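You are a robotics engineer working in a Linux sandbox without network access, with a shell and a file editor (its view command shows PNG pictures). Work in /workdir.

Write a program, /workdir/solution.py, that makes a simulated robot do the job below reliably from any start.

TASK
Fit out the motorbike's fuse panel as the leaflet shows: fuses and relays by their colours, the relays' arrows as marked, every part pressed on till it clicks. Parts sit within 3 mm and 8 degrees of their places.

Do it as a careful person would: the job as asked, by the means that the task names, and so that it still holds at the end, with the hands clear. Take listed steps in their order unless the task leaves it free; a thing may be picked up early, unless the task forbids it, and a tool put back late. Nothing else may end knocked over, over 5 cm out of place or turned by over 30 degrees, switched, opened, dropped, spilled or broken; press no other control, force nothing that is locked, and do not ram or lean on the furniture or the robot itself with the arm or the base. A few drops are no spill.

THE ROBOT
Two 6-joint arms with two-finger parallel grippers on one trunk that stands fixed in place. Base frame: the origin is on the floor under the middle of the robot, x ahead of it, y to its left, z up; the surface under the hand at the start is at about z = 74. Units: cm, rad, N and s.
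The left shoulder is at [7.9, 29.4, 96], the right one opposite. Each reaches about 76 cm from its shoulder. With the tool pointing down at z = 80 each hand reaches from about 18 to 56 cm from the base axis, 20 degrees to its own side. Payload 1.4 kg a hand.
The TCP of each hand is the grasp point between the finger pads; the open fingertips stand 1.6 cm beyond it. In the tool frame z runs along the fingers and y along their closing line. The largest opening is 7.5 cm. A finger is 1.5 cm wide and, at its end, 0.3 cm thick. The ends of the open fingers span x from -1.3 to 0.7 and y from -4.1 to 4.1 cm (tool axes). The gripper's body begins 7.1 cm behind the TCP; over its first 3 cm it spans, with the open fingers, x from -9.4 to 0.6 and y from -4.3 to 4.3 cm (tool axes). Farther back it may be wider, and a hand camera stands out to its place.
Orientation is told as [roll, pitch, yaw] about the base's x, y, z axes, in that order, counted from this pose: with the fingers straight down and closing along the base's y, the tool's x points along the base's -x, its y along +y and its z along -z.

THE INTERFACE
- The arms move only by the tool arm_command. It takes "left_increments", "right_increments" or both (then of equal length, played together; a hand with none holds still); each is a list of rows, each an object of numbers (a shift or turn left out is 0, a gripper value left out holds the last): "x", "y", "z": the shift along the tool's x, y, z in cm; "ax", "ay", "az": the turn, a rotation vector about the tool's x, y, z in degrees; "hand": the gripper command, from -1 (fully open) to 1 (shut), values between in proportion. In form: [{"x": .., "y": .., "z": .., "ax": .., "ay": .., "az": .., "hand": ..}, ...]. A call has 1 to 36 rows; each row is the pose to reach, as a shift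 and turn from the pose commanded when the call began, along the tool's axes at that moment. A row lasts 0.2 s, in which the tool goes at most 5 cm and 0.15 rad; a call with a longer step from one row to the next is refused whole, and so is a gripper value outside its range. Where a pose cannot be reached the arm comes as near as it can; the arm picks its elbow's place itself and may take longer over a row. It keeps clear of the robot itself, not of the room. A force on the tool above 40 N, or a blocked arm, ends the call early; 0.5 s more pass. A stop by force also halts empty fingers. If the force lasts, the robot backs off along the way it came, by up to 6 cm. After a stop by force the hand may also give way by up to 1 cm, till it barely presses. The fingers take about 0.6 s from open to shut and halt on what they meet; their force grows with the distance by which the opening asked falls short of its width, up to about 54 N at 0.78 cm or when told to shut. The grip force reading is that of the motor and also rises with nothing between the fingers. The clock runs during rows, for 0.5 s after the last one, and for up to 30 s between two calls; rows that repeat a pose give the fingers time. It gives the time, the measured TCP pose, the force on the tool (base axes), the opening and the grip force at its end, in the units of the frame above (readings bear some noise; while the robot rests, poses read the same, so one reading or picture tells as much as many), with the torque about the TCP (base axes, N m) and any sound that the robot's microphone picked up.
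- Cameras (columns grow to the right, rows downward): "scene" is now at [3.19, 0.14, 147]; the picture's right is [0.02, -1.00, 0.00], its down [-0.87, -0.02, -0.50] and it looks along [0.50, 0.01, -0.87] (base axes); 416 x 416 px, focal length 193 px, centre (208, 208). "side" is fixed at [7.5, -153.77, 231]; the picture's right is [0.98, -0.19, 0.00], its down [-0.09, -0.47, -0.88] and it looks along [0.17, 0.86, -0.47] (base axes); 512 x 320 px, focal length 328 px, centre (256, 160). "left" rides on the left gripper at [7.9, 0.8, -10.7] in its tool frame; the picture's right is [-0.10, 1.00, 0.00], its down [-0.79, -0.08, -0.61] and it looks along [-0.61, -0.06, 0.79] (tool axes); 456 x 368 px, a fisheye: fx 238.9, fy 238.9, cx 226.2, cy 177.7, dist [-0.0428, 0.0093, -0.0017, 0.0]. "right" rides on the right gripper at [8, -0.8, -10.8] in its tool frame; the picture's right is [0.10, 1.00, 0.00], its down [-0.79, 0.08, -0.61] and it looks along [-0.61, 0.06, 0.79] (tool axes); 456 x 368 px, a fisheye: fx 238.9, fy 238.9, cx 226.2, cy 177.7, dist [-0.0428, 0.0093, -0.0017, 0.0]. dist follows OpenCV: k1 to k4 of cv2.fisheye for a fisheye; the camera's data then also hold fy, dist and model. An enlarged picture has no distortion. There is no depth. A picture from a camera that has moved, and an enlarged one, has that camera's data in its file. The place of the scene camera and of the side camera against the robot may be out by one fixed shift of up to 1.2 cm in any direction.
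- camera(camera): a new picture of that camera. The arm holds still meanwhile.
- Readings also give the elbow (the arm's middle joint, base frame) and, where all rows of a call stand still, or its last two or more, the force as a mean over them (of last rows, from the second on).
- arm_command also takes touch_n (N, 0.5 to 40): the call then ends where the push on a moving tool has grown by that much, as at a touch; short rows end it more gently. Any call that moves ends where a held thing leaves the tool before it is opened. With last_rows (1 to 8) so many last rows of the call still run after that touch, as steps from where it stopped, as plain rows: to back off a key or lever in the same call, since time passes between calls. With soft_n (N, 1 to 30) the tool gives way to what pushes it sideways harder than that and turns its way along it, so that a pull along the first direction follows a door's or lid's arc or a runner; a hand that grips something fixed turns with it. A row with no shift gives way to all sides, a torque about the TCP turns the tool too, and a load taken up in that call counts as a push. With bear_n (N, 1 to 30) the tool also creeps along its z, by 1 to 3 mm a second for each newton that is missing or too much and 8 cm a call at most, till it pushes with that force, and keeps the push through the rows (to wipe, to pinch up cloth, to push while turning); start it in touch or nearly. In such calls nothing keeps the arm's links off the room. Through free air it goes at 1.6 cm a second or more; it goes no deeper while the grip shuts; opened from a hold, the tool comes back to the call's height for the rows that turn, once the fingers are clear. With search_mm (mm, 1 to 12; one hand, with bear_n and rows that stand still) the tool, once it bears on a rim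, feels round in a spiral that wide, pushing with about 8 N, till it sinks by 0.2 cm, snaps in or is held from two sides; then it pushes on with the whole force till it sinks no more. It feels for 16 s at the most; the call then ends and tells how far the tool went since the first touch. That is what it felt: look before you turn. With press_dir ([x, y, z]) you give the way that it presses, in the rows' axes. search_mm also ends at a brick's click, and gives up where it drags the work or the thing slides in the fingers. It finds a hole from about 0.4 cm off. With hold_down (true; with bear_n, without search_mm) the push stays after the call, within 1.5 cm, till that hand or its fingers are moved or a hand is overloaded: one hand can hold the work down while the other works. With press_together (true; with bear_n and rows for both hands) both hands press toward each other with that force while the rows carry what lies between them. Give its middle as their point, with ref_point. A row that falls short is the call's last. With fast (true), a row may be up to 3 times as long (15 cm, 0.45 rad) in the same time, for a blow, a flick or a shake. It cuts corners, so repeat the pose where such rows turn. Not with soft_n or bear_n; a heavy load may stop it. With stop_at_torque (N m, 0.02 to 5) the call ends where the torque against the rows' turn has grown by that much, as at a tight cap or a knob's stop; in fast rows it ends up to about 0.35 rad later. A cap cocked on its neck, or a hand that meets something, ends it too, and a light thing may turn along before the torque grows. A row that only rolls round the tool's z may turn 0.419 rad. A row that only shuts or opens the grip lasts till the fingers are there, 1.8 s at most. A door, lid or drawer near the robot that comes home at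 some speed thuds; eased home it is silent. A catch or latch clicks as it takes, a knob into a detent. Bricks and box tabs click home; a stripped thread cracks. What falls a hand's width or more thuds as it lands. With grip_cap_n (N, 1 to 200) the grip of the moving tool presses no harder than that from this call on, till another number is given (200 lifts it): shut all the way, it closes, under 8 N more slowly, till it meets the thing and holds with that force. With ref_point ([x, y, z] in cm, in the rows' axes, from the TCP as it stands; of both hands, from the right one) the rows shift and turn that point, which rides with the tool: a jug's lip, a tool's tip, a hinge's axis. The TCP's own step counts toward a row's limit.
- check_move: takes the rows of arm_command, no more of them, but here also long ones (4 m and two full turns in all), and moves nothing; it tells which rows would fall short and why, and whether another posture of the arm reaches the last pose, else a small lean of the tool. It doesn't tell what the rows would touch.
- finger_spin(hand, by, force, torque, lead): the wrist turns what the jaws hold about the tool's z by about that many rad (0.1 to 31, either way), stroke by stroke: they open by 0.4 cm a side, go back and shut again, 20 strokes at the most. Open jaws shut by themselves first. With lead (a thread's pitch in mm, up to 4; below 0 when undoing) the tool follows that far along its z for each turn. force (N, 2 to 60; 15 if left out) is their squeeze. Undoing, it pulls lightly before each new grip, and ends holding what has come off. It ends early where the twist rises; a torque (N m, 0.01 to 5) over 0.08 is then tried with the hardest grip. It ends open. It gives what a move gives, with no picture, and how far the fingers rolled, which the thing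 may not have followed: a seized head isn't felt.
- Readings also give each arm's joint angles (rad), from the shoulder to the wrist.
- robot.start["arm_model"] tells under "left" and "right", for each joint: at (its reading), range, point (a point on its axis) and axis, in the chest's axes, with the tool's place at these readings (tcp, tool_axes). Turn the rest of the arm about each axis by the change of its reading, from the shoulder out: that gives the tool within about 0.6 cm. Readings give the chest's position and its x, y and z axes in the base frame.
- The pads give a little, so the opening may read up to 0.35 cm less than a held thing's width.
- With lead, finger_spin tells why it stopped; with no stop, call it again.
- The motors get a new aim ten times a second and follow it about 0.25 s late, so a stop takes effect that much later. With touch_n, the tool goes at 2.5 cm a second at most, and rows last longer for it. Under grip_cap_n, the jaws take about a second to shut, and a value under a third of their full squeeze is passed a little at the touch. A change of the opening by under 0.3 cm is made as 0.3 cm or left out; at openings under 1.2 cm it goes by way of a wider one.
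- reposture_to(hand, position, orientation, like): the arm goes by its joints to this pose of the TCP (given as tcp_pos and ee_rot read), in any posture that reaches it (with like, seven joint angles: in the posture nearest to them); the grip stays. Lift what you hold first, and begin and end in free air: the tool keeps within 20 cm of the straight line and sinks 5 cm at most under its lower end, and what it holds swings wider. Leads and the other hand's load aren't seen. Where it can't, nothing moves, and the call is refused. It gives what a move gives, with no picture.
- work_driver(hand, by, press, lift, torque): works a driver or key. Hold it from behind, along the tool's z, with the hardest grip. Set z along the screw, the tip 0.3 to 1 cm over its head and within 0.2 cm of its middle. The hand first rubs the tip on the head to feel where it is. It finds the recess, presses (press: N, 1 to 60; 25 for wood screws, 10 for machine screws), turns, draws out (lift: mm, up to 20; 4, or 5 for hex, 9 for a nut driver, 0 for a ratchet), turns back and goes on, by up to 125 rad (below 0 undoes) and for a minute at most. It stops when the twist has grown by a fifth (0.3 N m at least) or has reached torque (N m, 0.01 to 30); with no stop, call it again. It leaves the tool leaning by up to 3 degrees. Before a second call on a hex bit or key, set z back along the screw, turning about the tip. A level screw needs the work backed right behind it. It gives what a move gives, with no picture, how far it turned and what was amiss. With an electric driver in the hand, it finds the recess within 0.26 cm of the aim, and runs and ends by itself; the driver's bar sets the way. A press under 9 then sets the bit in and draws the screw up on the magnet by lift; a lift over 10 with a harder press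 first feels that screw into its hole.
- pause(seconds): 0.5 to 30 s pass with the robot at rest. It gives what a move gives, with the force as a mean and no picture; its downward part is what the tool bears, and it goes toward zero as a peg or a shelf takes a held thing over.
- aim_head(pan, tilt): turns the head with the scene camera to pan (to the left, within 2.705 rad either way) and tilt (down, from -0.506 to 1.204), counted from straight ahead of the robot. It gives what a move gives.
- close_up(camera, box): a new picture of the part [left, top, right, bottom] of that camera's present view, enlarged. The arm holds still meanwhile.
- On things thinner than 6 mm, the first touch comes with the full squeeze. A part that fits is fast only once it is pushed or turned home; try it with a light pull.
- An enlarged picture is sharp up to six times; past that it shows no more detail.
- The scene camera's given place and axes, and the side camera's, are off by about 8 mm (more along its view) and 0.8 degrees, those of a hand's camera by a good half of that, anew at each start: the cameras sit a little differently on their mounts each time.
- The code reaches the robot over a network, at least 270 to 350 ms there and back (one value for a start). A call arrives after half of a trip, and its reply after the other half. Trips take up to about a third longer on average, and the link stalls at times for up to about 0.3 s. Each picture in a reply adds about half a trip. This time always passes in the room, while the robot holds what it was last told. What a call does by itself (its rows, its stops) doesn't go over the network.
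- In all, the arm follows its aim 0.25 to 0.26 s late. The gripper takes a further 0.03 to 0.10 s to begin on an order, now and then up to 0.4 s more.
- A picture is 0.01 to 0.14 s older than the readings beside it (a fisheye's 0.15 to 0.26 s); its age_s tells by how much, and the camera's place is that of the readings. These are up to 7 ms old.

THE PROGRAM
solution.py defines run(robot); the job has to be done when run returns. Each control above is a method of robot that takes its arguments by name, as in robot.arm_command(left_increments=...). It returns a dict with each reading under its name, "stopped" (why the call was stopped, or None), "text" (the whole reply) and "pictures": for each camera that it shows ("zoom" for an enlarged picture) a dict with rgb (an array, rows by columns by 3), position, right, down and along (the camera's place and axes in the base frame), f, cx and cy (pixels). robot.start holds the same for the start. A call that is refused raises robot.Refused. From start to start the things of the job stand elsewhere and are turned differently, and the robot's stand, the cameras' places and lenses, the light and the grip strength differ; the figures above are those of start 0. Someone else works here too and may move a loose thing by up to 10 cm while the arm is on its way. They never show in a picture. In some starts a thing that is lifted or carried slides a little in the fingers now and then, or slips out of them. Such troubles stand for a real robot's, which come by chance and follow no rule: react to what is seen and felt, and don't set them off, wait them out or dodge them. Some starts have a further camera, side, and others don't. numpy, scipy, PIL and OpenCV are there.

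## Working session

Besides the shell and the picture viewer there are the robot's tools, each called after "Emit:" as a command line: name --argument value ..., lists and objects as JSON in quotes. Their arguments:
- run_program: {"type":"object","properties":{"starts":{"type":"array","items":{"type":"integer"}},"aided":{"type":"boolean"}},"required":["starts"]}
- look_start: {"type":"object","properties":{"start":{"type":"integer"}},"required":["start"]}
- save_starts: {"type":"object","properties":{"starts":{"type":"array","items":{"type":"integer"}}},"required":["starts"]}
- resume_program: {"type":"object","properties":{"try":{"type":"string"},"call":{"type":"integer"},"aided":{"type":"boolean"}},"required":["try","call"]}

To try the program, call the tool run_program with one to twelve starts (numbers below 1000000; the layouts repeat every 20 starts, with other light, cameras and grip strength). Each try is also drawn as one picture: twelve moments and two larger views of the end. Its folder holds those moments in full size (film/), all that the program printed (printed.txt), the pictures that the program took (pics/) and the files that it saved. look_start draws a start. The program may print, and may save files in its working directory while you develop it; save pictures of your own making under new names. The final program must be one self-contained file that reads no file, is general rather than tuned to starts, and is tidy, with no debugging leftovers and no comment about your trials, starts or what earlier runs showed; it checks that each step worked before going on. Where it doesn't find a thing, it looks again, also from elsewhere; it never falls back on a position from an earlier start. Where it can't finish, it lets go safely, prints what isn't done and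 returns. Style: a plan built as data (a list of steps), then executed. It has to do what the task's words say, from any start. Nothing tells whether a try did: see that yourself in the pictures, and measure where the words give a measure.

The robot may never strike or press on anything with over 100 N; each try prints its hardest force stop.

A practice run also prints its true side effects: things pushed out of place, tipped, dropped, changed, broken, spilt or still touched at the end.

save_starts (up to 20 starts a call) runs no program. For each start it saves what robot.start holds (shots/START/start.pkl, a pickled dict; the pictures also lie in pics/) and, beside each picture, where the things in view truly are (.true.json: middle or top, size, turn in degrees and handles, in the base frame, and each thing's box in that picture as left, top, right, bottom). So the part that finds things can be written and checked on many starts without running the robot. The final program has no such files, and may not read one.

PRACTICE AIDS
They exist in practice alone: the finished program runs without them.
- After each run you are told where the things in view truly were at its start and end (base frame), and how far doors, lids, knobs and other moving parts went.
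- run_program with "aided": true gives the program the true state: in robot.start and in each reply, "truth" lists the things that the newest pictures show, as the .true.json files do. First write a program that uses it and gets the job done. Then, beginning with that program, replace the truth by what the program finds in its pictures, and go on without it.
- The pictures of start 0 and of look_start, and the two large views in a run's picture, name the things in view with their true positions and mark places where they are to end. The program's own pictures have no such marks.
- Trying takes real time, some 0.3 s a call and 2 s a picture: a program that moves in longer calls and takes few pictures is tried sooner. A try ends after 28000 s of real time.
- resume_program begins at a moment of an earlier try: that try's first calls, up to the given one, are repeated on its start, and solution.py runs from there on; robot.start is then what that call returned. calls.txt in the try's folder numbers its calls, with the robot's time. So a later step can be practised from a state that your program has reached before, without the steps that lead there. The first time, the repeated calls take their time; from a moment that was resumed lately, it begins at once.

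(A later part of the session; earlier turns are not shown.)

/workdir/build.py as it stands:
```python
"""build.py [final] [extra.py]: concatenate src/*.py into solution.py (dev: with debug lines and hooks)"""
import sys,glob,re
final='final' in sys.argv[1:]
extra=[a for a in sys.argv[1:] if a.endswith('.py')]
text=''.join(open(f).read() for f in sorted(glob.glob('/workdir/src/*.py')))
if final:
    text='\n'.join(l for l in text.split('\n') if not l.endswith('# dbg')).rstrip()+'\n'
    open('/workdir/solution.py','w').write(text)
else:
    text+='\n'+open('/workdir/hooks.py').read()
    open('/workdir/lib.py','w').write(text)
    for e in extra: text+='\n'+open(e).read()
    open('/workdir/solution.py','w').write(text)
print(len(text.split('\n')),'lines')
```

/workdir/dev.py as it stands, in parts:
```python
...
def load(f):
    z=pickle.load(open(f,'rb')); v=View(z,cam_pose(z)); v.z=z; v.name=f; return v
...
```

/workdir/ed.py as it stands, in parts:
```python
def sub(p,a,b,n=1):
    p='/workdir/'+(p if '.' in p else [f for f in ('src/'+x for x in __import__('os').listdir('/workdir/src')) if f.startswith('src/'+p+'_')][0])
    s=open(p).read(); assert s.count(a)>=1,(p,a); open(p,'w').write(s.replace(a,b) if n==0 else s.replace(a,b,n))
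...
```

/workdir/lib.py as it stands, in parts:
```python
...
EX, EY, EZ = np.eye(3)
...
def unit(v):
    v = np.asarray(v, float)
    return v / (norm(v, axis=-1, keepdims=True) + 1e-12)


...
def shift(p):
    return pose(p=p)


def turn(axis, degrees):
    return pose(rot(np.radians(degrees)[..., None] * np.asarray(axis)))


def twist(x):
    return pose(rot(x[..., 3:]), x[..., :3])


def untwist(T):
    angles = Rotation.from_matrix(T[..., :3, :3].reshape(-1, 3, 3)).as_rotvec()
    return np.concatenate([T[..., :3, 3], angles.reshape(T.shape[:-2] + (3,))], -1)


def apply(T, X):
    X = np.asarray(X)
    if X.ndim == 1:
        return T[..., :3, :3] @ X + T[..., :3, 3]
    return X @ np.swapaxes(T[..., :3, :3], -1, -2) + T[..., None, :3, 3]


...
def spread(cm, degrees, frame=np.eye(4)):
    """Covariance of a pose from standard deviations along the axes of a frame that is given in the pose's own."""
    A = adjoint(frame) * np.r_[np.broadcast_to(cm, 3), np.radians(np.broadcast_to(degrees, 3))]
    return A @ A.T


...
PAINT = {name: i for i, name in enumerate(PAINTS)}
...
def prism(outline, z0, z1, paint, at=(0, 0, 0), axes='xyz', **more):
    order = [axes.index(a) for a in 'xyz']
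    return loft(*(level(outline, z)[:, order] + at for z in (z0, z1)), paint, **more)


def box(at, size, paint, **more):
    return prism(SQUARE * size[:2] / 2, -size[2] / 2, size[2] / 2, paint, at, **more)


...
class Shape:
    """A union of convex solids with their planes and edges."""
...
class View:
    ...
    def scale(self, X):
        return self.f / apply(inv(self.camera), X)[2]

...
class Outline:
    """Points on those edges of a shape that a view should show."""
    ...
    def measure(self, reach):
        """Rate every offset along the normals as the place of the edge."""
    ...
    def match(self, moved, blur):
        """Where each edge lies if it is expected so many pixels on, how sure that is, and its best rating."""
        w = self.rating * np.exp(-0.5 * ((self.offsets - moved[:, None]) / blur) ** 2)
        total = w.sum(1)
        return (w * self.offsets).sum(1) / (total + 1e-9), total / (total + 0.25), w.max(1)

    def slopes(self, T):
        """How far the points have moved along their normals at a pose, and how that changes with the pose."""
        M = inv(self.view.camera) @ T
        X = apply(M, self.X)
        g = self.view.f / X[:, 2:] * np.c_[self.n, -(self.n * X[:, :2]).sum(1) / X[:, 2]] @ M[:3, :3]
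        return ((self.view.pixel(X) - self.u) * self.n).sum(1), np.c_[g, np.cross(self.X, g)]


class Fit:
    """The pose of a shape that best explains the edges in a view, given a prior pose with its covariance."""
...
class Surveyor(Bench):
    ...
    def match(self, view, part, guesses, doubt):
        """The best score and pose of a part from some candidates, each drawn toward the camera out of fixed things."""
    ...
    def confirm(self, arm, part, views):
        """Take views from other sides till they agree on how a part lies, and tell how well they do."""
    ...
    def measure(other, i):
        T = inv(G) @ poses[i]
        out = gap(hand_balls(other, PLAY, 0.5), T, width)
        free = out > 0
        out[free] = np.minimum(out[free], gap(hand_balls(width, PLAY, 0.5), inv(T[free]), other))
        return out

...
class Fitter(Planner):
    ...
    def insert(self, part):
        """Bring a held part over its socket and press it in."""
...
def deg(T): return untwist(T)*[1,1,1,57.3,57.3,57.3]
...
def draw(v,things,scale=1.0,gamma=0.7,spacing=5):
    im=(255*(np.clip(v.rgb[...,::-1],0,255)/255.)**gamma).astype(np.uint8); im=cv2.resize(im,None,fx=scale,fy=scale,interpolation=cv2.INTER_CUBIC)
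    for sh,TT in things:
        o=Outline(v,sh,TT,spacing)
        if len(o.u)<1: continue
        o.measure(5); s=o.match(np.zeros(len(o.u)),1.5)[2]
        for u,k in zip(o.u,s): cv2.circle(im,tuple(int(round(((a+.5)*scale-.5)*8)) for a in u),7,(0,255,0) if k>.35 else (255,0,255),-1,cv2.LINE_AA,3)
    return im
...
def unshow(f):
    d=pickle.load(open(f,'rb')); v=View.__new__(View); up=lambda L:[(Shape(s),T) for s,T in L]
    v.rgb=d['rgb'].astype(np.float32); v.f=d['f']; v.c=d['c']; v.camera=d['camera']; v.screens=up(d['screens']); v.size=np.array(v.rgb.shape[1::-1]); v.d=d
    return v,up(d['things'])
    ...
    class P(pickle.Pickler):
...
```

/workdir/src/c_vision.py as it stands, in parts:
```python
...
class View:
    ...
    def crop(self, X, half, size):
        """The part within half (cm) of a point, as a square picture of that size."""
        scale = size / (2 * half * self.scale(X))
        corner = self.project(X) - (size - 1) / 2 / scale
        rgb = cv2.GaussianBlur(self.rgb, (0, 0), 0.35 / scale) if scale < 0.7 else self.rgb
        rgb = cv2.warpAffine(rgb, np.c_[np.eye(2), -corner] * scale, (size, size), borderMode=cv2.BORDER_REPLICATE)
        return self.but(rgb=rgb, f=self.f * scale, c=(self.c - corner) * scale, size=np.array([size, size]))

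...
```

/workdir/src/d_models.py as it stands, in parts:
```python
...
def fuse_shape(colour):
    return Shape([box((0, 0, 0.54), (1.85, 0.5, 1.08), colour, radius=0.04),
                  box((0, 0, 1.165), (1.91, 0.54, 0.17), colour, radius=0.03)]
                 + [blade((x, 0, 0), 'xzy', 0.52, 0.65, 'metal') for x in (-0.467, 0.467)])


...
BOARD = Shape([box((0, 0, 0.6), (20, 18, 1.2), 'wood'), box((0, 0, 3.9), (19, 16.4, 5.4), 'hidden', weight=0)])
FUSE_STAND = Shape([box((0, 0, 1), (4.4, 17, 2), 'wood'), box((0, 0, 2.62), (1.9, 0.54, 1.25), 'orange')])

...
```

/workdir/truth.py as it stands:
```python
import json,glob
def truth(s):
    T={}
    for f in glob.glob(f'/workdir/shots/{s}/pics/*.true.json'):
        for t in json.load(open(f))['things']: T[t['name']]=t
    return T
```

```bash
cd /workdir && python3 build.py >/dev/null; cat > t_depth.py <<'E'
from lib import *
import sys
ims=[]
for f in sys.argv[1:]:
    v,th=unshow(f); sh,T=th[0]
    s=unit(apply(T,sh.middle)-v.camera[:3,3])
    print(f, 'dist',norm(apply(T,sh.middle)-v.camera[:3,3]), 'sight in part', s@T[:3,:3], 'px/cm', v.scale(apply(T,sh.middle)))
    res=[]
    for d in (-.5,0,.5,1.0):
      for a in (-8,0,8):
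        S=shift(d*s)@T@shift(sh.middle)@turn(EY,a)@shift(-sh.middle)
        fit=Fit(v,sh,S,spread(.5,6,shift(sh.middle)),10)
        dd=(apply(fit.T,sh.middle)-apply(T,sh.middle))
        print('  ',d,a,round(fit.score,3),int(fit.length),'along',round(dd@s,2),deg(inv(T)@fit.T))
        res.append((fit.score,fit.T))
    ims.append(np.hstack([draw(v,[(sh,T)],1.4),draw(v,[(sh,max(res,key=lambda r:r[0])[1])],1.4)]))
cv2.imwrite('/tmp/m.png',np.vstack(ims))
E
python3 t_depth.py runs/044_start68/d179_track.pkl runs/044_start68/d187_track.pkl
```

```text
runs/044_start68/d179_track.pkl dist 16.470715467241835 sight in part [ 0.64 -0.06 -0.76] px/cm 102.91381229801246
   -0.5 -8 0.591 1015 along -0.8 [-0.42  0.04  0.67 -1.39 -7.33 -1.47]
   -0.5 0 0.603 882 along -0.07 [-0.04  0.01  0.06 -0.04 -0.26  0.14]
   -0.5 8 0.571 898 along -0.1 [-0.09  0.01  0.06 -0.11  3.48 -0.23]
   0 -8 0.554 920 along -0.01 [ 0.04 -0.    0.03 -0.22 -5.46  0.2 ]
   0 0 0.601 826 along -0.12 [-0.07  0.01  0.1  -0.1  -0.41  0.09]
   0 8 0.582 865 along -0.03 [-0.05  0.    0.01  0.07  3.12 -0.05]
   0.5 -8 0.56 554 along 1.18 [ 0.67 -0.08 -0.96 -0.39  3.5  -0.63]
   0.5 0 0.524 659 along 1.14 [ 0.64 -0.08 -0.93 -0.34  3.61 -1.32]
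   0.5 8 0.605 744 along -0.09 [-0.25 -0.    0.   -0.19 16.99 -1.03]
   1.0 -8 0.597 494 along 1.29 [ 0.76 -0.07 -1.04 -0.34  1.85  0.07]
   1.0 0 0.532 631 along 1.16 [ 0.66 -0.09 -0.95 -0.38  3.56 -1.59]
   1.0 8 0.598 718 along 0.07 [-0.13 -0.01 -0.12  0.17 15.7  -1.  ]
runs/044_start68/d187_track.pkl dist 16.188911090767103 sight in part [ 0.64 -0.05 -0.76] px/cm 105.64594105262933
   -0.5 -8 0.538 898 along -0.22 [-0.08  0.02  0.19  0.15 -5.32  0.31]
   -0.5 0 0.574 932 along -0.22 [-0.13  0.    0.17 -0.51 -0.51 -0.16]
   -0.5 8 0.568 923 along -0.37 [-0.27 -0.    0.28 -1.11  4.8  -0.55]
   0 -8 0.558 995 along -0.31 [-0.14 -0.    0.26 -1.18 -5.5  -0.32]
   0 0 0.577 929 along -0.17 [-0.1  -0.    0.14 -0.48 -0.39 -0.07]
   0 8 0.57 928 along -0.34 [-0.25 -0.    0.25 -1.02  4.71 -0.61]
   0.5 -8 0.552 934 along -0.17 [-0.05 -0.    0.15 -0.87 -5.37 -0.37]
   0.5 0 0.574 917 along -0.11 [-0.06  0.    0.09 -0.28 -0.26 -0.04]
   0.5 8 0.568 917 along -0.28 [-0.21 -0.    0.2  -0.9   4.64 -0.57]
   1.0 -8 0.55 933 along -0.09 [-0.01 -0.01  0.09 -0.8  -5.23 -0.33]
   1.0 0 0.572 913 along -0.07 [-0.04  0.    0.05 -0.17 -0.16 -0.05]
   1.0 8 0.562 914 along -0.19 [-0.16 -0.    0.13 -0.65  4.68 -0.56]
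```

View /tmp/m.png

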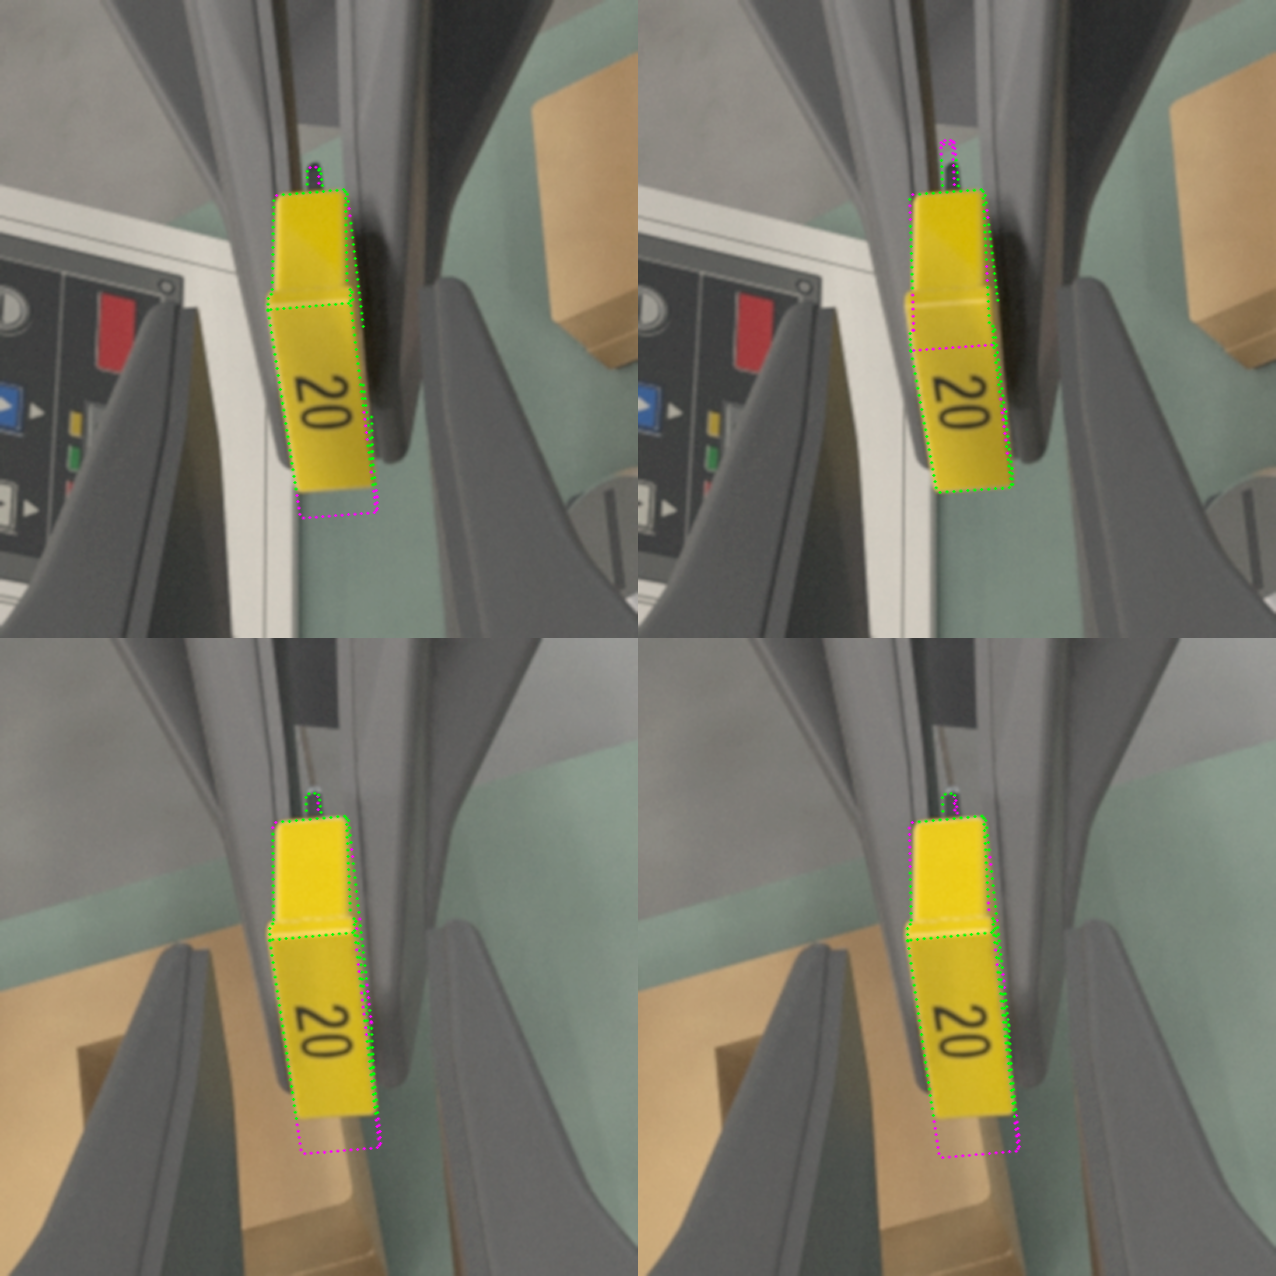

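```bash
cd /workdir && grep -A12 '"yellow fuse"' shots/8/pics/*scene.true.json | head -40; python3 - <<'E'
from truth import truth
T=truth(8)
for k,t in T.items(): print(k,{a:b for a,b in t.items() if a!='box'})
E
cat > t_swell.py <<'E'
from lib import *
import sys,glob
def fit7(view,shape,prior,cov,reach,sig=3.0,spacing=7):
    T,info,b=prior,np.zeros((7,7)),0.0
    info[:6,:6]=inv(cov); info[6,6]=1/sig**2
    for r in [r for r in (reach, reach / 2.2) if r > 6] + [6, 4]:
        o = Outline(view, shape, T, spacing)
        if len(o.u)<4: return None
        o.measure(int(r*1.3)+1+int(abs(b)))
        s=(o.outer==0)*1.0
        for blur in np.geomspace(r / 1.7, max(r / 4.5, 1.0), 6):
            moved,J=o.slopes(T); moved=moved+b*s; J=np.c_[J,s]
            place,sure,_=o.match(moved,blur)
            w=sure*o.weight*spacing/14/blur**2
            H=info+(J.T*w)@J
            d=1.25*np.linalg.solve(H,info@np.r_[untwist(inv(T)@prior),-b]+J.T@(w*(place-moved)))
            T=T@twist(d[:6]); b+=d[6]
    L=o.weight.sum()*spacing
    return T,b,o.match(o.slopes(T)[0]+b*s,1.5)[2]@o.weight*spacing/(L+20),L,np.sqrt(inv(H)[6,6])
if __name__=='__main__':
    names=list(PAINT)
    out=[]
    for f in sorted(sum((glob.glob('runs/%s_start*/d*_%s.pkl'%(r,t)) for r in sys.argv[1].split(',') for t in sys.argv[2].split(',')),[])):
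        v,th=unshow(f); sh,T=th[0]
        if sh.span>2: continue
        sc=v.scale(apply(T,sh.middle))
        r=fit7(v,sh,T,spread(.5,4,shift(sh.middle)),25)
        if r is None: continue
        f0=Fit(v,sh,T,spread(.5,4,shift(sh.middle)),10)
        s=unit(apply(T,sh.middle)-v.camera[:3,3])
        out.append((f,names[sh.paint[0]],r[1],sc,r[2],f0.score,r[3],r[4],(apply(r[0],sh.middle)-apply(T,sh.middle))@s,s@T[:3,:3]))
    pickle.dump(out,open('/tmp/swell_%s.pkl'%sys.argv[2],'wb'))
    print(len(out))
E
(timeout 550 python3 t_swell.py 044 track &  timeout 550 python3 t_swell.py 044 look,confirm; wait)
```

```text
yellow blade fuse {'name': 'yellow blade fuse', 'centre': [45.5, 37.4, 74.3], 'size': [0.5, 1.9, 1.9], 'yaw': -159.0, 'tilt': 90, 'foot_top_z': [74.0, 74.5]}
red blade fuse {'name': 'red blade fuse', 'centre': [39.3, 33.7, 74.3], 'size': [0.5, 1.9, 1.9], 'yaw': -149.0, 'tilt': 90, 'foot_top_z': [74.0, 74.5]}
blue blade fuse {'name': 'blue blade fuse', 'centre': [46.5, 16.4, 74.3], 'size': [0.5, 1.9, 1.9], 'yaw': -108.0, 'tilt': 90, 'foot_top_z': [74.0, 74.5]}
green blade fuse {'name': 'green blade fuse', 'centre': [36.2, 16.1, 74.3], 'size': [0.5, 1.9, 1.9], 'yaw': 51.0, 'tilt': 90, 'foot_top_z': [74.0, 74.5]}
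white relay {'name': 'white relay', 'centre': [51.8, 34.5, 75.4], 'size': [2.8, 2.8, 4.1], 'yaw': 57.0, 'tilt': 90, 'foot_top_z': [74.0, 76.8]}
blue relay {'name': 'blue relay', 'centre': [51.2, 22.9, 76.1], 'size': [2.8, 2.8, 4.1], 'yaw': 90.0, 'tilt': 90, 'foot_top_z': [74.3, 77.9]}
flasher can {'name': 'flasher can', 'centre': [67.4, -9.7, 75.5], 'size': [3.0, 3.0, 4.7], 'yaw': 91.0, 'tilt': 90, 'foot_top_z': [74.0, 77.0]}
red ignition unit {'name': 'red ignition unit', 'centre': [35.7, 6.6, 75.2], 'size': [5.6, 2.4, 4.8], 'yaw': 44.0, 'tilt': 90, 'foot_top_z': [74.0, 76.4]}
clear fuse lid {'name': 'clear fuse lid', 'centre': [38.7, -5.8, 75.2], 'size': [10.9, 3.5, 2.4], 'yaw': -133.0, 'tilt': 0, 'foot_top_z': [74.0, 76.4]}
orange blade fuse {'name': 'orange blade fuse', 'centre': [41.5, 22.0, 76.3], 'size': [0.5, 1.9, 1.9], 'yaw': -90.0, 'tilt': 0, 'foot_top_z': [75.3, 77.2]}
fuse stand {'name': 'fuse stand', 'centre': [41.5, 22.0, 75.0], 'size': [17.0, 4.4, 2.0], 'yaw': -90.0, 'tilt': 0, 'foot_top_z': [74.0, 76.0]}
relay stand {'name': 'relay stand', 'centre': [57.9, 27.7, 75.2], 'size': [6.0, 14.0, 2.5], 'yaw': -88.0, 'tilt': 0, 'foot_top_z': [74.0, 76.5]}
flasher stand {'name': 'flasher stand', 'centre': [56.0, -7.5, 75.2], 'size': [6.0, 14.0, 2.5], 'yaw': -90.0, 'tilt': 0, 'foot_top_z': [74.0, 76.5]}
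float chamber lid {'name': 'float chamber lid', 'centre': [63.7, 46.2, 77.2], 'size': [5.6, 5.6, 4.0], 'yaw': -90.0, 'tilt': 0, 'foot_top_z': [75.2, 79.2]}
174
717
```

```bash
cd /workdir && cat > /tmp/a.py <<'E'
import pickle,numpy as np,re,collections
np.set_printoptions(precision=3,suppress=True,linewidth=150)
for t in ('track','look,confirm'):
    o=pickle.load(open('/tmp/swell_%s.pkl'%t,'rb'))
    o=[r for r in o if r[4]>.55 and r[7]<.8]
    print(t,len(o))
    for c in ('yellow','green','red','blue'):
        a=np.array([(r[2],r[2]/r[3],r[4]-r[5],r[8]) for r in o if r[1]==c])
        print(c,len(a),'px',np.percentile(a[:,0],[10,50,90]),'cm',np.percentile(a[:,1],[10,50,90]),'dscore',np.percentile(a[:,2],[10,50,90]),'along',np.percentile(a[:,3],[5,50,95]))
    for nm,f in (('edge-on',lambda s:abs(s[1])<.25),('face',lambda s:abs(s[1])>.6)):
        a=np.array([(r[2],r[2]/r[3],r[4]-r[5],r[8]) for r in o if f(r[9])])
        print(nm,len(a),'px',np.percentile(a[:,0],[10,50,90]),'cm',np.percentile(a[:,1],[10,50,90]),'dscore',np.percentile(a[:,2],[10,50,90]),'along',np.percentile(a[:,3],[5,50,95]))
    d=collections.defaultdict(list)
    for r in o: d[re.search(r'start(\d+)',r[0])[1]].append(r[2])
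    print({k:round(float(np.median(v)),2) for k,v in d.items()})
    for r in o:
        if abs(r[8])>.7: print(r[0],r[1],np.array(r[2:9]),r[9])
E
python3 /tmp/a.py
```

```text
track 607
yellow 154 px [-0.123  0.748  3.215] cm [-0.002  0.012  0.036] dscore [-0.002  0.032  0.155] along [-0.396  0.048  0.94 ]
green 133 px [-0.05   0.512  2.433] cm [-0.001  0.008  0.029] dscore [-0.001  0.01   0.139] along [-0.319  0.019  0.226]
red 154 px [-0.07   0.666  2.807] cm [-0.001  0.012  0.032] dscore [-0.003  0.021  0.098] along [-0.177  0.057  0.548]
blue 166 px [-0.113  0.546  2.78 ] cm [-0.001  0.01   0.032] dscore [-0.003  0.023  0.138] along [-0.247  0.036  0.656]
edge-on 390 px [0.266 1.174 3.281] cm [0.005 0.018 0.036] dscore [0.002 0.052 0.175] along [-0.392  0.115  0.758]
face 211 px [-0.166  0.075  0.312] cm [-0.003  0.001  0.007] dscore [-0.004  0.     0.013] along [-0.143 -0.007  0.094]
{'52': 0.69, '53': 0.5, '54': 1.0, '55': 0.47, '56': 0.62, '57': 0.65, '58': 0.54, '59': 0.34, '62': 0.82, '64': 0.99, '68': 0.49, '70': 0.71}
runs/044_start53/d208_track.pkl yellow [  3.608  79.337   0.868   0.69  580.788   0.307   0.828] [-0.522  0.034 -0.853]
runs/044_start53/d210_track.pkl yellow [  3.759 106.463   0.787   0.688 712.957   0.327   1.846] [-0.523  0.024 -0.852]
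runs/044_start53/d212_track.pkl yellow [  1.289 105.936   0.712   0.614 561.856   0.297   1.806] [-0.587  0.03  -0.809]
runs/044_start53/d216_track.pkl yellow [  3.817  79.656   0.841   0.628 544.424   0.307   0.897] [-0.494  0.044 -0.868]
runs/044_start53/d218_track.pkl yellow [  4.263 105.732   0.776   0.672 744.973   0.294   2.291] [-0.502  0.018 -0.865]
runs/044_start53/d220_track.pkl yellow [  0.263 105.884   0.668   0.621 515.214   0.326   1.823] [-0.573  0.023 -0.819]
runs/044_start53/d330_track.pkl blue [  2.221 103.568   0.661   0.48  796.201   0.535  -0.962] [ 0.571 -0.036 -0.82 ]
runs/044_start54/d278_track.pkl blue [   1.137   95.622    0.639    0.613 1138.247    0.399    0.715] [-0.135 -0.03   0.99 ]
runs/044_start55/d186_track.pkl green [  2.651  84.29    0.761   0.706 635.604   0.29    1.614] [-0.578 -0.039 -0.815]
runs/044_start55/d188_track.pkl green [  1.901 100.803   0.759   0.68  744.308   0.272   1.337] [-0.647 -0.047 -0.761]
runs/044_start57/d266_track.pkl blue [  5.036  95.57    0.803   0.547 650.613   0.302   0.737] [ 0.503 -0.023 -0.864]
runs/044_start58/d232_track.pkl blue [  2.425  82.21    0.708   0.661 629.468   0.345   1.083] [-0.684 -0.053 -0.727]
runs/044_start58/d236_track.pkl blue [  1.568 103.566   0.736   0.649 679.527   0.407   0.775] [-0.803 -0.065 -0.592]
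runs/044_start59/d160_track.pkl yellow [  1.995  96.681   0.676   0.543 684.087   0.612  -1.17 ] [ 0.709 -0.001 -0.705]
runs/044_start62/d253_track.pkl blue [  1.052 105.418   0.679   0.546 861.3     0.452  -1.147] [ 0.361 -0.03  -0.932]
runs/044_start64/d214_track.pkl red [  2.583  99.609   0.781   0.701 286.875   0.514   2.152] [-0.498  0.027 -0.867]
runs/044_start64/d216_track.pkl red [  1.679 101.89    0.7     0.694 192.329   0.639   1.968] [-0.535  0.032 -0.844]
runs/044_start64/d254_track.pkl blue [  3.394  79.758   0.849   0.584 461.406   0.325   0.737] [-0.459 -0.025 -0.888]
runs/044_start64/d256_track.pkl blue [  4.763  96.708   0.826   0.734 750.985   0.279   0.843] [-0.493  0.019 -0.87 ]
runs/044_start68/d179_track.pkl yellow [ -0.037 102.914   0.62    0.611 261.793   0.746   1.183] [ 0.644 -0.063 -0.763]
runs/044_start68/d195_track.pkl yellow [  1.89  104.178   0.631   0.617 447.278   0.66    1.518] [ 0.622 -0.064 -0.781]
runs/044_start68/d214_track.pkl yellow [  1.652  97.371   0.653   0.617 453.803   0.669   1.198] [-0.585  0.068 -0.808]
runs/044_start68/d216_track.pkl yellow [  1.419 102.56    0.617   0.65  564.256   0.595   1.022] [-0.656  0.062 -0.752]
runs/044_start68/d294_track.pkl red [  0.897  79.603   0.593   0.613 693.045   0.353   0.833] [0.351 0.015 0.936]
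runs/044_start68/d391_track.pkl blue [  2.31   81.564   0.716   0.697 540.664   0.461   1.414] [-0.494  0.056 -0.868]
runs/044_start68/d393_track.pkl blue [  2.339  98.516   0.637   0.633 457.963   0.556   1.388] [-0.558  0.06  -0.828]
runs/044_start70/d235_track.pkl red [  1.509  79.049   0.646   0.621 698.462   0.573  -1.248] [-0.694 -0.009 -0.72 ]
look,confirm 167
yellow 44 px [-0.147  0.145  0.363] cm [-0.002  0.002  0.005] dscore [-0.001  0.001  0.006] along [-0.121  0.032  0.223]
green 39 px [-0.308  0.092  0.412] cm [-0.003  0.001  0.004] dscore [-0.003  0.001  0.015] along [-0.145  0.01   0.178]
red 39 px [-0.159  0.111  0.276] cm [-0.002  0.001  0.003] dscore [-0.003  0.001  0.006] along [-0.067  0.017  0.126]
blue 45 px [-0.434  0.115  0.512] cm [-0.005  0.001  0.006] dscore [-0.003  0.001  0.018] along [-0.145  0.012  0.139]
edge-on 7 px [0.009 1.837 2.61 ] cm [0.    0.021 0.029] dscore [0.029 0.072 0.227] along [-0.428  0.201  0.462]
face 153 px [-0.26   0.111  0.359] cm [-0.003  0.001  0.004] dscore [-0.003  0.001  0.007] along [-0.143  0.02   0.164]
{'52': 0.1, '53': 0.08, '54': 0.09, '55': 0.14, '56': 0.16, '57': 0.22, '58': -0.04, '59': 0.17, '62': 0.23, '64': 0.05, '68': -0.03, '70': 0.12}
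```

```bash
cd /workdir && cat > /tmp/a.py <<'E'
import sys; sys.path.insert(0,'/workdir')
from t_swell import *
o=pickle.load(open('/tmp/swell_track.pkl','rb'))
o=sorted([r for r in o if r[4]>.74 and abs(r[9][1])<.3 and r[2]>2.5],key=lambda r:-r[4])
print(len(o))
ims=[]
for r in o[::max(1,len(o)//6)][:6]:
    v,th=unshow(r[0]); sh,T=th[0]
    T=fit7(v,sh,T,spread(.5,4,shift(sh.middle)),25)[0]
    c=v.crop(apply(T,sh.middle),1.5,420)
    ims.append(np.vstack([draw(c,[]),draw(c,[(sh,T)])])); print(r[0],r[2:6],r[9])
cv2.imwrite('/tmp/m.png',np.vstack([np.hstack(ims[:3]),np.hstack(ims[3:])]))
E
python3 /tmp/a.py
```

```text
35
runs/044_start64/d220_track.pkl (np.float64(3.3175685569508695), np.float64(77.62408018298116), np.float64(0.8797632854113798), np.float64(0.647934737747564)) [-0.46  0.02 -0.89]
runs/044_start53/d231_track.pkl (np.float64(2.634217009894991), np.float64(79.55378118499509), np.float64(0.8530958752550057), np.float64(0.6489625267218504)) [-0.61  0.02 -0.79]
runs/044_start53/d216_track.pkl (np.float64(3.816924545002235), np.float64(79.65556030686753), np.float64(0.840867385854342), np.float64(0.6282484864694252)) [-0.49  0.04 -0.87]
runs/044_start55/d222_track.pkl (np.float64(2.843677338942717), np.float64(77.29022696012493), np.float64(0.8173217483014343), np.float64(0.49928678427800444)) [-0.68  0.02 -0.73]
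runs/044_start57/d266_track.pkl (np.float64(5.036257958655891), np.float64(95.56977802344811), np.float64(0.8031506638933374), np.float64(0.5468729851357444)) [ 0.5  -0.02 -0.86]
runs/044_start64/d208_track.pkl (np.float64(2.5635214186725093), np.float64(102.34303609169825), np.float64(0.7798903902596771), np.float64(0.7150027202870486)) [-0.21 -0.01  0.98]
```

View /tmp/m.png

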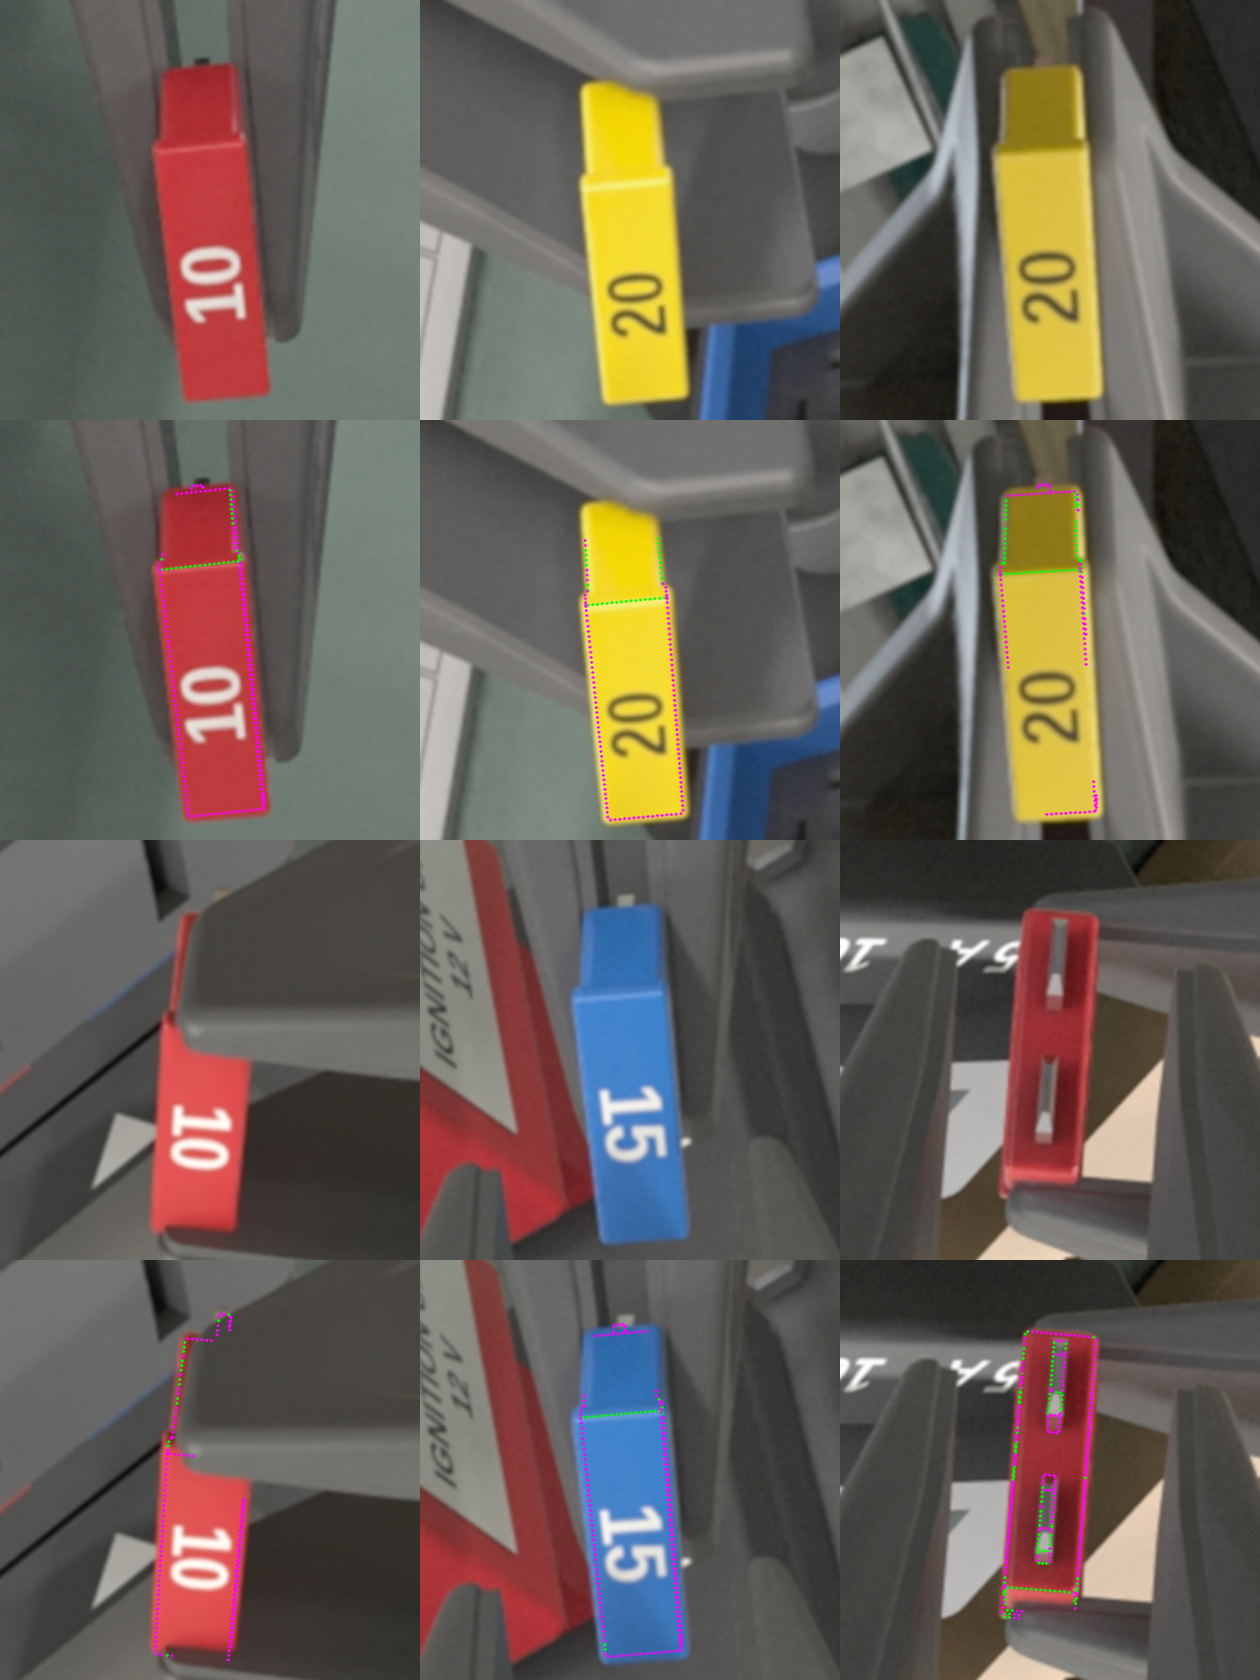

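```bash
cd /workdir && cat > t_fdim.py <<'E'
from t_swell import *
from multiprocessing import Pool
o=pickle.load(open('/tmp/swell_track.pkl','rb'))
edge=[r for r in o if r[4]>.66 and abs(r[9][1])<.3 and r[6]>550]
face=[r for r in o if r[4]>.6 and abs(r[9][1])>.3 and r[6]>550]
rng=np.random.default_rng(0)
sel=[edge[i] for i in rng.choice(len(edge),36,replace=False)]+[face[i] for i in rng.choice(len(face),20,replace=False)]
V=[]
for r in sel:
    v,th=unshow(r[0]); sh,T=th[0]
    V.append((v,r[1],fit7(v,sh,T,spread(.5,4,shift(sh.middle)),25)[0]))
def shape(c,p):
    w1,w2,l1,l2,h1,h2,r1,r2,bt=p
    def bl(x):
        w=.26;length=.65
        outline = [(-w, 0), (-w, 0.13 - length), (0.13 - w, -length), (w - 0.13, -length), (w, 0.13 - length), (w, 0)]
        return prism(outline, -bt/2, bt/2, 'metal', (x,0,0), 'xzy', weight=0.7)
    return Shape([box((0,0,h1/2),(l1,w1,h1),c,radius=r1),box((0,0,(h1+h2)/2),(l2,w2,h2-h1),c,radius=r2),bl(-.467),bl(.467)])
def ev(p):
    S={c:shape(c,p) for c in('red','green','blue','yellow')}
    s=[Fit(v,S[c],T,spread(.4,3,shift(S[c].middle)),10).score for v,c,T in V]
    return np.mean(s[:36]),np.mean(s[36:])
if __name__=='__main__':
    p=np.array([.5,.54,1.85,1.91,1.08,1.25,.04,.03,.08])
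    with Pool(2) as P:
        g=[(a,b) for a in(.5,.53,.56) for b in(.54,.57,.6,.62)]
        R=P.map(ev,[np.r_[a,b,p[2:]] for a,b in g])
        for x,r in zip(g,R): print(x,np.array(r).round(3).tolist(),flush=True)
        p[:2]=g[int(np.argmax([sum(r) for r in R]))]; best=max(sum(r) for r in R)
        for rnd in range(2):
          for k,st in enumerate((.012,.012,.025,.02,.04,.025,.025,.02,.02)):
            c=[p+s*st*np.eye(9)[k] for s in(-1,1)]
            R=P.map(ev,c); j=int(np.argmax([sum(r) for r in R]))
            print(k,np.array(R).round(3).tolist(),flush=True)
            if sum(R[j])>best+.002: best,p=sum(R[j]),c[j]; print('   ',p.round(3).tolist(),best)
E
timeout 570 python3 t_fdim.py
```

```text
(0.5, 0.54) [0.645, 0.738]
(0.5, 0.57) [0.688, 0.74]
(0.5, 0.6) [0.721, 0.728]
(0.5, 0.62) [0.715, 0.721]
(0.53, 0.54) [0.653, 0.726]
(0.53, 0.57) [0.696, 0.732]
(0.53, 0.6) [0.729, 0.716]
(0.53, 0.62) [0.731, 0.705]
(0.56, 0.54) [0.657, 0.712]
(0.56, 0.57) [0.672, 0.706]
(0.56, 0.6) [0.72, 0.695]
(0.56, 0.62) [0.724, 0.682]
0 [[0.707, 0.733], [0.729, 0.723]]
    [0.512, 0.6, 1.85, 1.91, 1.08, 1.25, 0.04, 0.03, 0.08] 1.4517520876743006
1 [[0.717, 0.731], [0.732, 0.721]]
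2 [[0.731, 0.713], [0.729, 0.721]]
3 [[0.73, 0.709], [0.729, 0.732]]
    [0.512, 0.6, 1.85, 1.93, 1.08, 1.25, 0.04, 0.03, 0.08] 1.461935774998448
4 [[0.723, 0.716], [0.728, 0.734]]
5 [[0.731, 0.74], [0.725, 0.686]]
    [0.512, 0.6, 1.85, 1.93, 1.08, 1.225, 0.04, 0.03, 0.08] 1.470707547322552
6 [[0.732, 0.745], [0.725, 0.727]]
    [0.512, 0.6, 1.85, 1.93, 1.08, 1.225, 0.015, 0.03, 0.08] 1.4769137570994895
7 [[0.743, 0.745], [0.718, 0.739]]
    [0.512, 0.6, 1.85, 1.93, 1.08, 1.225, 0.015, 0.01, 0.08] 1.4881809182932524
8 [[0.733, 0.742], [0.75, 0.743]]
    [0.512, 0.6, 1.85, 1.93, 1.08, 1.225, 0.015, 0.01, 0.1] 1.4928344994585077
0 [[0.741, 0.742], [0.755, 0.74]]
1 [[0.731, 0.744], [0.754, 0.738]]
2 [[0.757, 0.731], [0.747, 0.743]]
3 [[0.751, 0.735], [0.754, 0.74]]
4 [[0.751, 0.726], [0.743, 0.732]]
5 [[0.749, 0.73], [0.749, 0.711]]
6 [[0.752, 0.731], [0.746, 0.74]]
7 [[0.759, 0.737], [0.738, 0.74]]
    [0.512, 0.6, 1.85, 1.93, 1.08, 1.225, 0.015, -0.01, 0.1] 1.496433521390355
8 [[0.753, 0.738], [0.753, 0.734]]
```

```bash
cd /workdir && cat > /tmp/a.py <<'E'
import sys; sys.path.insert(0,'/workdir')
from t_swell import *
def shape(c,p):
    w1,w2,l1,l2,h1,h2,r1,r2,bt=p
    def bl(x):
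        w=.26;length=.65
        outline = [(-w, 0), (-w, 0.13 - length), (0.13 - w, -length), (w - 0.13, -length), (w, 0.13 - length), (w, 0)]
        return prism(outline, -bt/2, bt/2, 'metal', (x,0,0), 'xzy', weight=0.7)
    return Shape([box((0,0,h1/2),(l1,w1,h1),c,radius=r1),box((0,0,(h1+h2)/2),(l2,w2,h2-h1),c,radius=r2),bl(-.467),bl(.467)])
o=pickle.load(open('/tmp/swell_look,confirm.pkl','rb'))
P=[[.5,.54,1.85,1.91,1.08,1.25,.04,.03,.08],[.51,.6,1.85,1.93,1.08,1.23,.02,.01,.1],[.52,.61,1.88,1.96,1.1,1.25,.02,.01,.1],[.52,.61,1.91,1.99,1.11,1.27,.02,.01,.1]]
res=[]
for r in o:
    v,th=unshow(r[0]); sh,T=th[0]
    if abs(T[2,1])<.97 or apply(T,sh.middle)[2]>.9 or r[5]<.6: continue
    row=[]
    for p in P:
        S=shape(r[1],p); T1=T
        for _ in range(2):
            f=Fit(v,S,T1,spread(1,3,shift(S.middle)),8); T1=f.T
        row+=[apply(f.T,S.middle)[2],f.score]
    res.append(row+[norm(apply(T,sh.middle)-v.camera[:3,3])])
res=np.array(res); print(len(res)); print(np.percentile(res,[10,50,90],axis=0).round(3))
E
python3 /tmp/a.py
```

```text
150
[[ 0.26  0.68  0.18  0.67 -0.05  0.66 -0.27  0.65 15.15]
 [ 0.41  0.75  0.33  0.74  0.1   0.73 -0.11  0.72 16.83]
 [ 0.53  0.83  0.45  0.82  0.24  0.8   0.04  0.79 21.77]]
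```

```bash
cd /workdir && cat ed.py && python3 - <<'E'
from ed import *
sub('d','''box((0, 0, 0.54), (1.85, 0.5, 1.08), colour, radius=0.04),
                  box((0, 0, 1.165), (1.91, 0.54, 0.17), colour, radius=0.03)]''','''box((0, 0, 0.54), (1.85, 0.515, 1.08), colour, radius=0.02),
                  box((0, 0, 1.155), (1.93, 0.6, 0.15), colour, radius=0.01)]''')
sub('d','(1.9, 0.54, 1.25)','(1.9, 0.56, 1.25)')
E
python3 build.py >/dev/null
sed -i 's/        if sh.span>2: continue/        if sh.span>2: continue\n        sh=fuse_shape(names[sh.paint[0]])/' t_swell.py
(timeout 550 python3 t_swell.py 044 track; wait); cat > /tmp/a.py <<'E'
import pickle,numpy as np,re,collections
np.set_printoptions(precision=3,suppress=True,linewidth=150)
for t in ('track',):
    o=pickle.load(open('/tmp/swell_%s.pkl'%t,'rb'))
    o=[r for r in o if r[4]>.55 and r[7]<.8]
    print(t,len(o))
    for nm,f in (('edge-on',lambda s:abs(s[1])<.25),('face',lambda s:abs(s[1])>.6)):
        a=np.array([(r[2],r[2]/r[3],r[4]-r[5],r[8]) for r in o if f(r[9])])
        print(nm,len(a),'px',np.percentile(a[:,0],[10,50,90]),'cm',np.percentile(a[:,1],[10,50,90]),'dscore',np.percentile(a[:,2],[10,50,90]),'along',np.percentile(a[:,3],[5,50,95]))
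    for r in o:
        if abs(r[8])>.7: print(r[0],r[1],np.array(r[2:9]),r[9])
E
python3 /tmp/a.py
```

```text
def sub(p,a,b,n=1):
    p='/workdir/'+(p if '.' in p else [f for f in ('src/'+x for x in __import__('os').listdir('/workdir/src')) if f.startswith('src/'+p+'_')][0])
    s=open(p).read(); assert s.count(a)>=1,(p,a); open(p,'w').write(s.replace(a,b) if n==0 else s.replace(a,b,n))
def between(p,a,b,new):
    p='/workdir/'+(p if '.' in p else [f for f in ('src/'+x for x in __import__('os').listdir('/workdir/src')) if f.startswith('src/'+p+'_')][0])
    s=open(p).read(); i=s.index(a); j=s.index(b,i) if b else len(s); open(p,'w').write(s[:i]+new+s[j:])
717
track 636
edge-on 420 px [-0.834  0.244  0.846] cm [-0.01   0.003  0.012] dscore [-0.017  0.009  0.054] along [-0.173  0.1    1.343]
face 210 px [-0.404 -0.005  0.237] cm [-0.005 -0.     0.006] dscore [-0.009  0.     0.012] along [-0.125  0.036  0.203]
runs/044_start53/d192_track.pkl yellow [  0.444  87.436   0.85    0.833 691.046   0.297   1.837] [-0.503  0.025 -0.864]
runs/044_start53/d194_track.pkl yellow [ -0.037  99.622   0.755   0.75  156.501   0.661   1.927] [-0.544  0.028 -0.839]
runs/044_start53/d210_track.pkl yellow [  0.873 106.409   0.853   0.773 817.299   0.272   1.886] [-0.523  0.024 -0.852]
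runs/044_start53/d212_track.pkl yellow [  0.772 105.885   0.797   0.715 268.016   0.482   1.795] [-0.587  0.03  -0.809]
runs/044_start53/d218_track.pkl yellow [  0.84  105.677   0.856   0.819 791.188   0.281   1.875] [-0.501  0.018 -0.865]
runs/044_start53/d220_track.pkl yellow [  0.407 105.832   0.793   0.721 261.628   0.545   1.862] [-0.573  0.023 -0.819]
runs/044_start55/d186_track.pkl green [  0.527  84.258   0.885   0.851 686.136   0.284   1.305] [-0.578 -0.039 -0.815]
runs/044_start55/d188_track.pkl green [  0.476 100.763   0.814   0.797 781.435   0.334   1.231] [-0.647 -0.047 -0.761]
runs/044_start57/d258_track.pkl blue [ -0.035 105.455   0.815   0.621 589.456   0.488   1.395] [ 0.488 -0.067 -0.87 ]
runs/044_start57/d260_track.pkl blue [  0.975 105.957   0.862   0.759 523.15    0.324   1.995] [ 0.513 -0.03  -0.858]
runs/044_start58/d232_track.pkl blue [  0.411  82.186   0.863   0.798 666.628   0.311   0.891] [-0.684 -0.053 -0.728]
runs/044_start58/d234_track.pkl blue [  0.41   98.38    0.797   0.637 664.116   0.391   0.741] [-0.721 -0.063 -0.69 ]
runs/044_start58/d236_track.pkl blue [  0.097 103.537   0.755   0.741 690.463   0.404   0.832] [-0.803 -0.065 -0.592]
runs/044_start64/d212_track.pkl red [  0.073  87.216   0.87    0.876 649.298   0.301   1.87 ] [-0.465  0.028 -0.885]
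runs/044_start64/d214_track.pkl red [ -0.096  99.563   0.86    0.862 313.633   0.458   1.841] [-0.498  0.027 -0.867]
runs/044_start64/d216_track.pkl red [ -0.104 101.842   0.797   0.814 235.979   0.543   1.787] [-0.535  0.032 -0.844]
runs/044_start68/d175_track.pkl yellow [ -0.8    81.212   0.807   0.806 353.003   0.718   1.271] [ 0.562 -0.059 -0.825]
runs/044_start68/d177_track.pkl yellow [ -0.639  98.929   0.797   0.789 397.478   0.646   1.399] [ 0.6   -0.05  -0.798]
runs/044_start68/d179_track.pkl yellow [ -0.442 102.87    0.808   0.806 376.432   0.614   1.166] [ 0.643 -0.063 -0.763]
runs/044_start68/d183_track.pkl yellow [  0.031  83.033   0.813   0.814 637.171   0.412   1.391] [ 0.568 -0.062 -0.821]
runs/044_start68/d185_track.pkl yellow [  0.512 100.96    0.822   0.81  672.969   0.384   1.646] [ 0.602 -0.047 -0.797]
runs/044_start68/d187_track.pkl yellow [  0.644 105.601   0.783   0.717 683.285   0.39    1.618] [ 0.645 -0.048 -0.763]
runs/044_start68/d191_track.pkl yellow [ -0.609  81.398   0.857   0.868 527.605   0.496   1.342] [ 0.528 -0.078 -0.846]
runs/044_start68/d193_track.pkl yellow [ -0.701 100.156   0.772   0.781 469.628   0.614   1.45 ] [ 0.58  -0.053 -0.813]
runs/044_start68/d195_track.pkl yellow [ -0.344 104.133   0.809   0.614 605.566   0.53    1.291] [ 0.621 -0.064 -0.781]
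runs/044_start68/d212_track.pkl yellow [  0.119  83.757   0.842   0.838 599.675   0.306   1.561] [-0.562  0.021 -0.827]
runs/044_start68/d214_track.pkl yellow [ -1.127  97.331   0.824   0.796 489.697   0.574   0.982] [-0.585  0.068 -0.808]
runs/044_start68/d216_track.pkl yellow [ -1.242 102.517   0.804   0.757 641.354   0.494   0.886] [-0.655  0.062 -0.753]
runs/044_start68/d302_track.pkl red [ -0.402  83.781   0.817   0.819 686.654   0.3     1.367] [-0.521  0.015 -0.854]
runs/044_start68/d383_track.pkl blue [ -0.187  81.942   0.796   0.791 575.159   0.451   1.407] [-0.543  0.067 -0.837]
runs/044_start68/d385_track.pkl blue [  0.465 101.288   0.83    0.817 482.059   0.329   1.778] [-0.585  0.029 -0.81 ]
runs/044_start68/d387_track.pkl blue [ -0.187 103.61    0.759   0.614 412.457   0.555   1.467] [-0.636  0.063 -0.769]
runs/044_start68/d391_track.pkl blue [ -0.988  81.53    0.829   0.812 610.959   0.447   1.097] [-0.494  0.056 -0.868]
runs/044_start68/d393_track.pkl blue [ -1.128  98.474   0.804   0.773 665.006   0.419   1.066] [-0.558  0.06  -0.828]
runs/044_start68/d395_track.pkl blue [ -1.023 104.045   0.738   0.725 690.586   0.406   1.015] [-0.596  0.057 -0.801]
```

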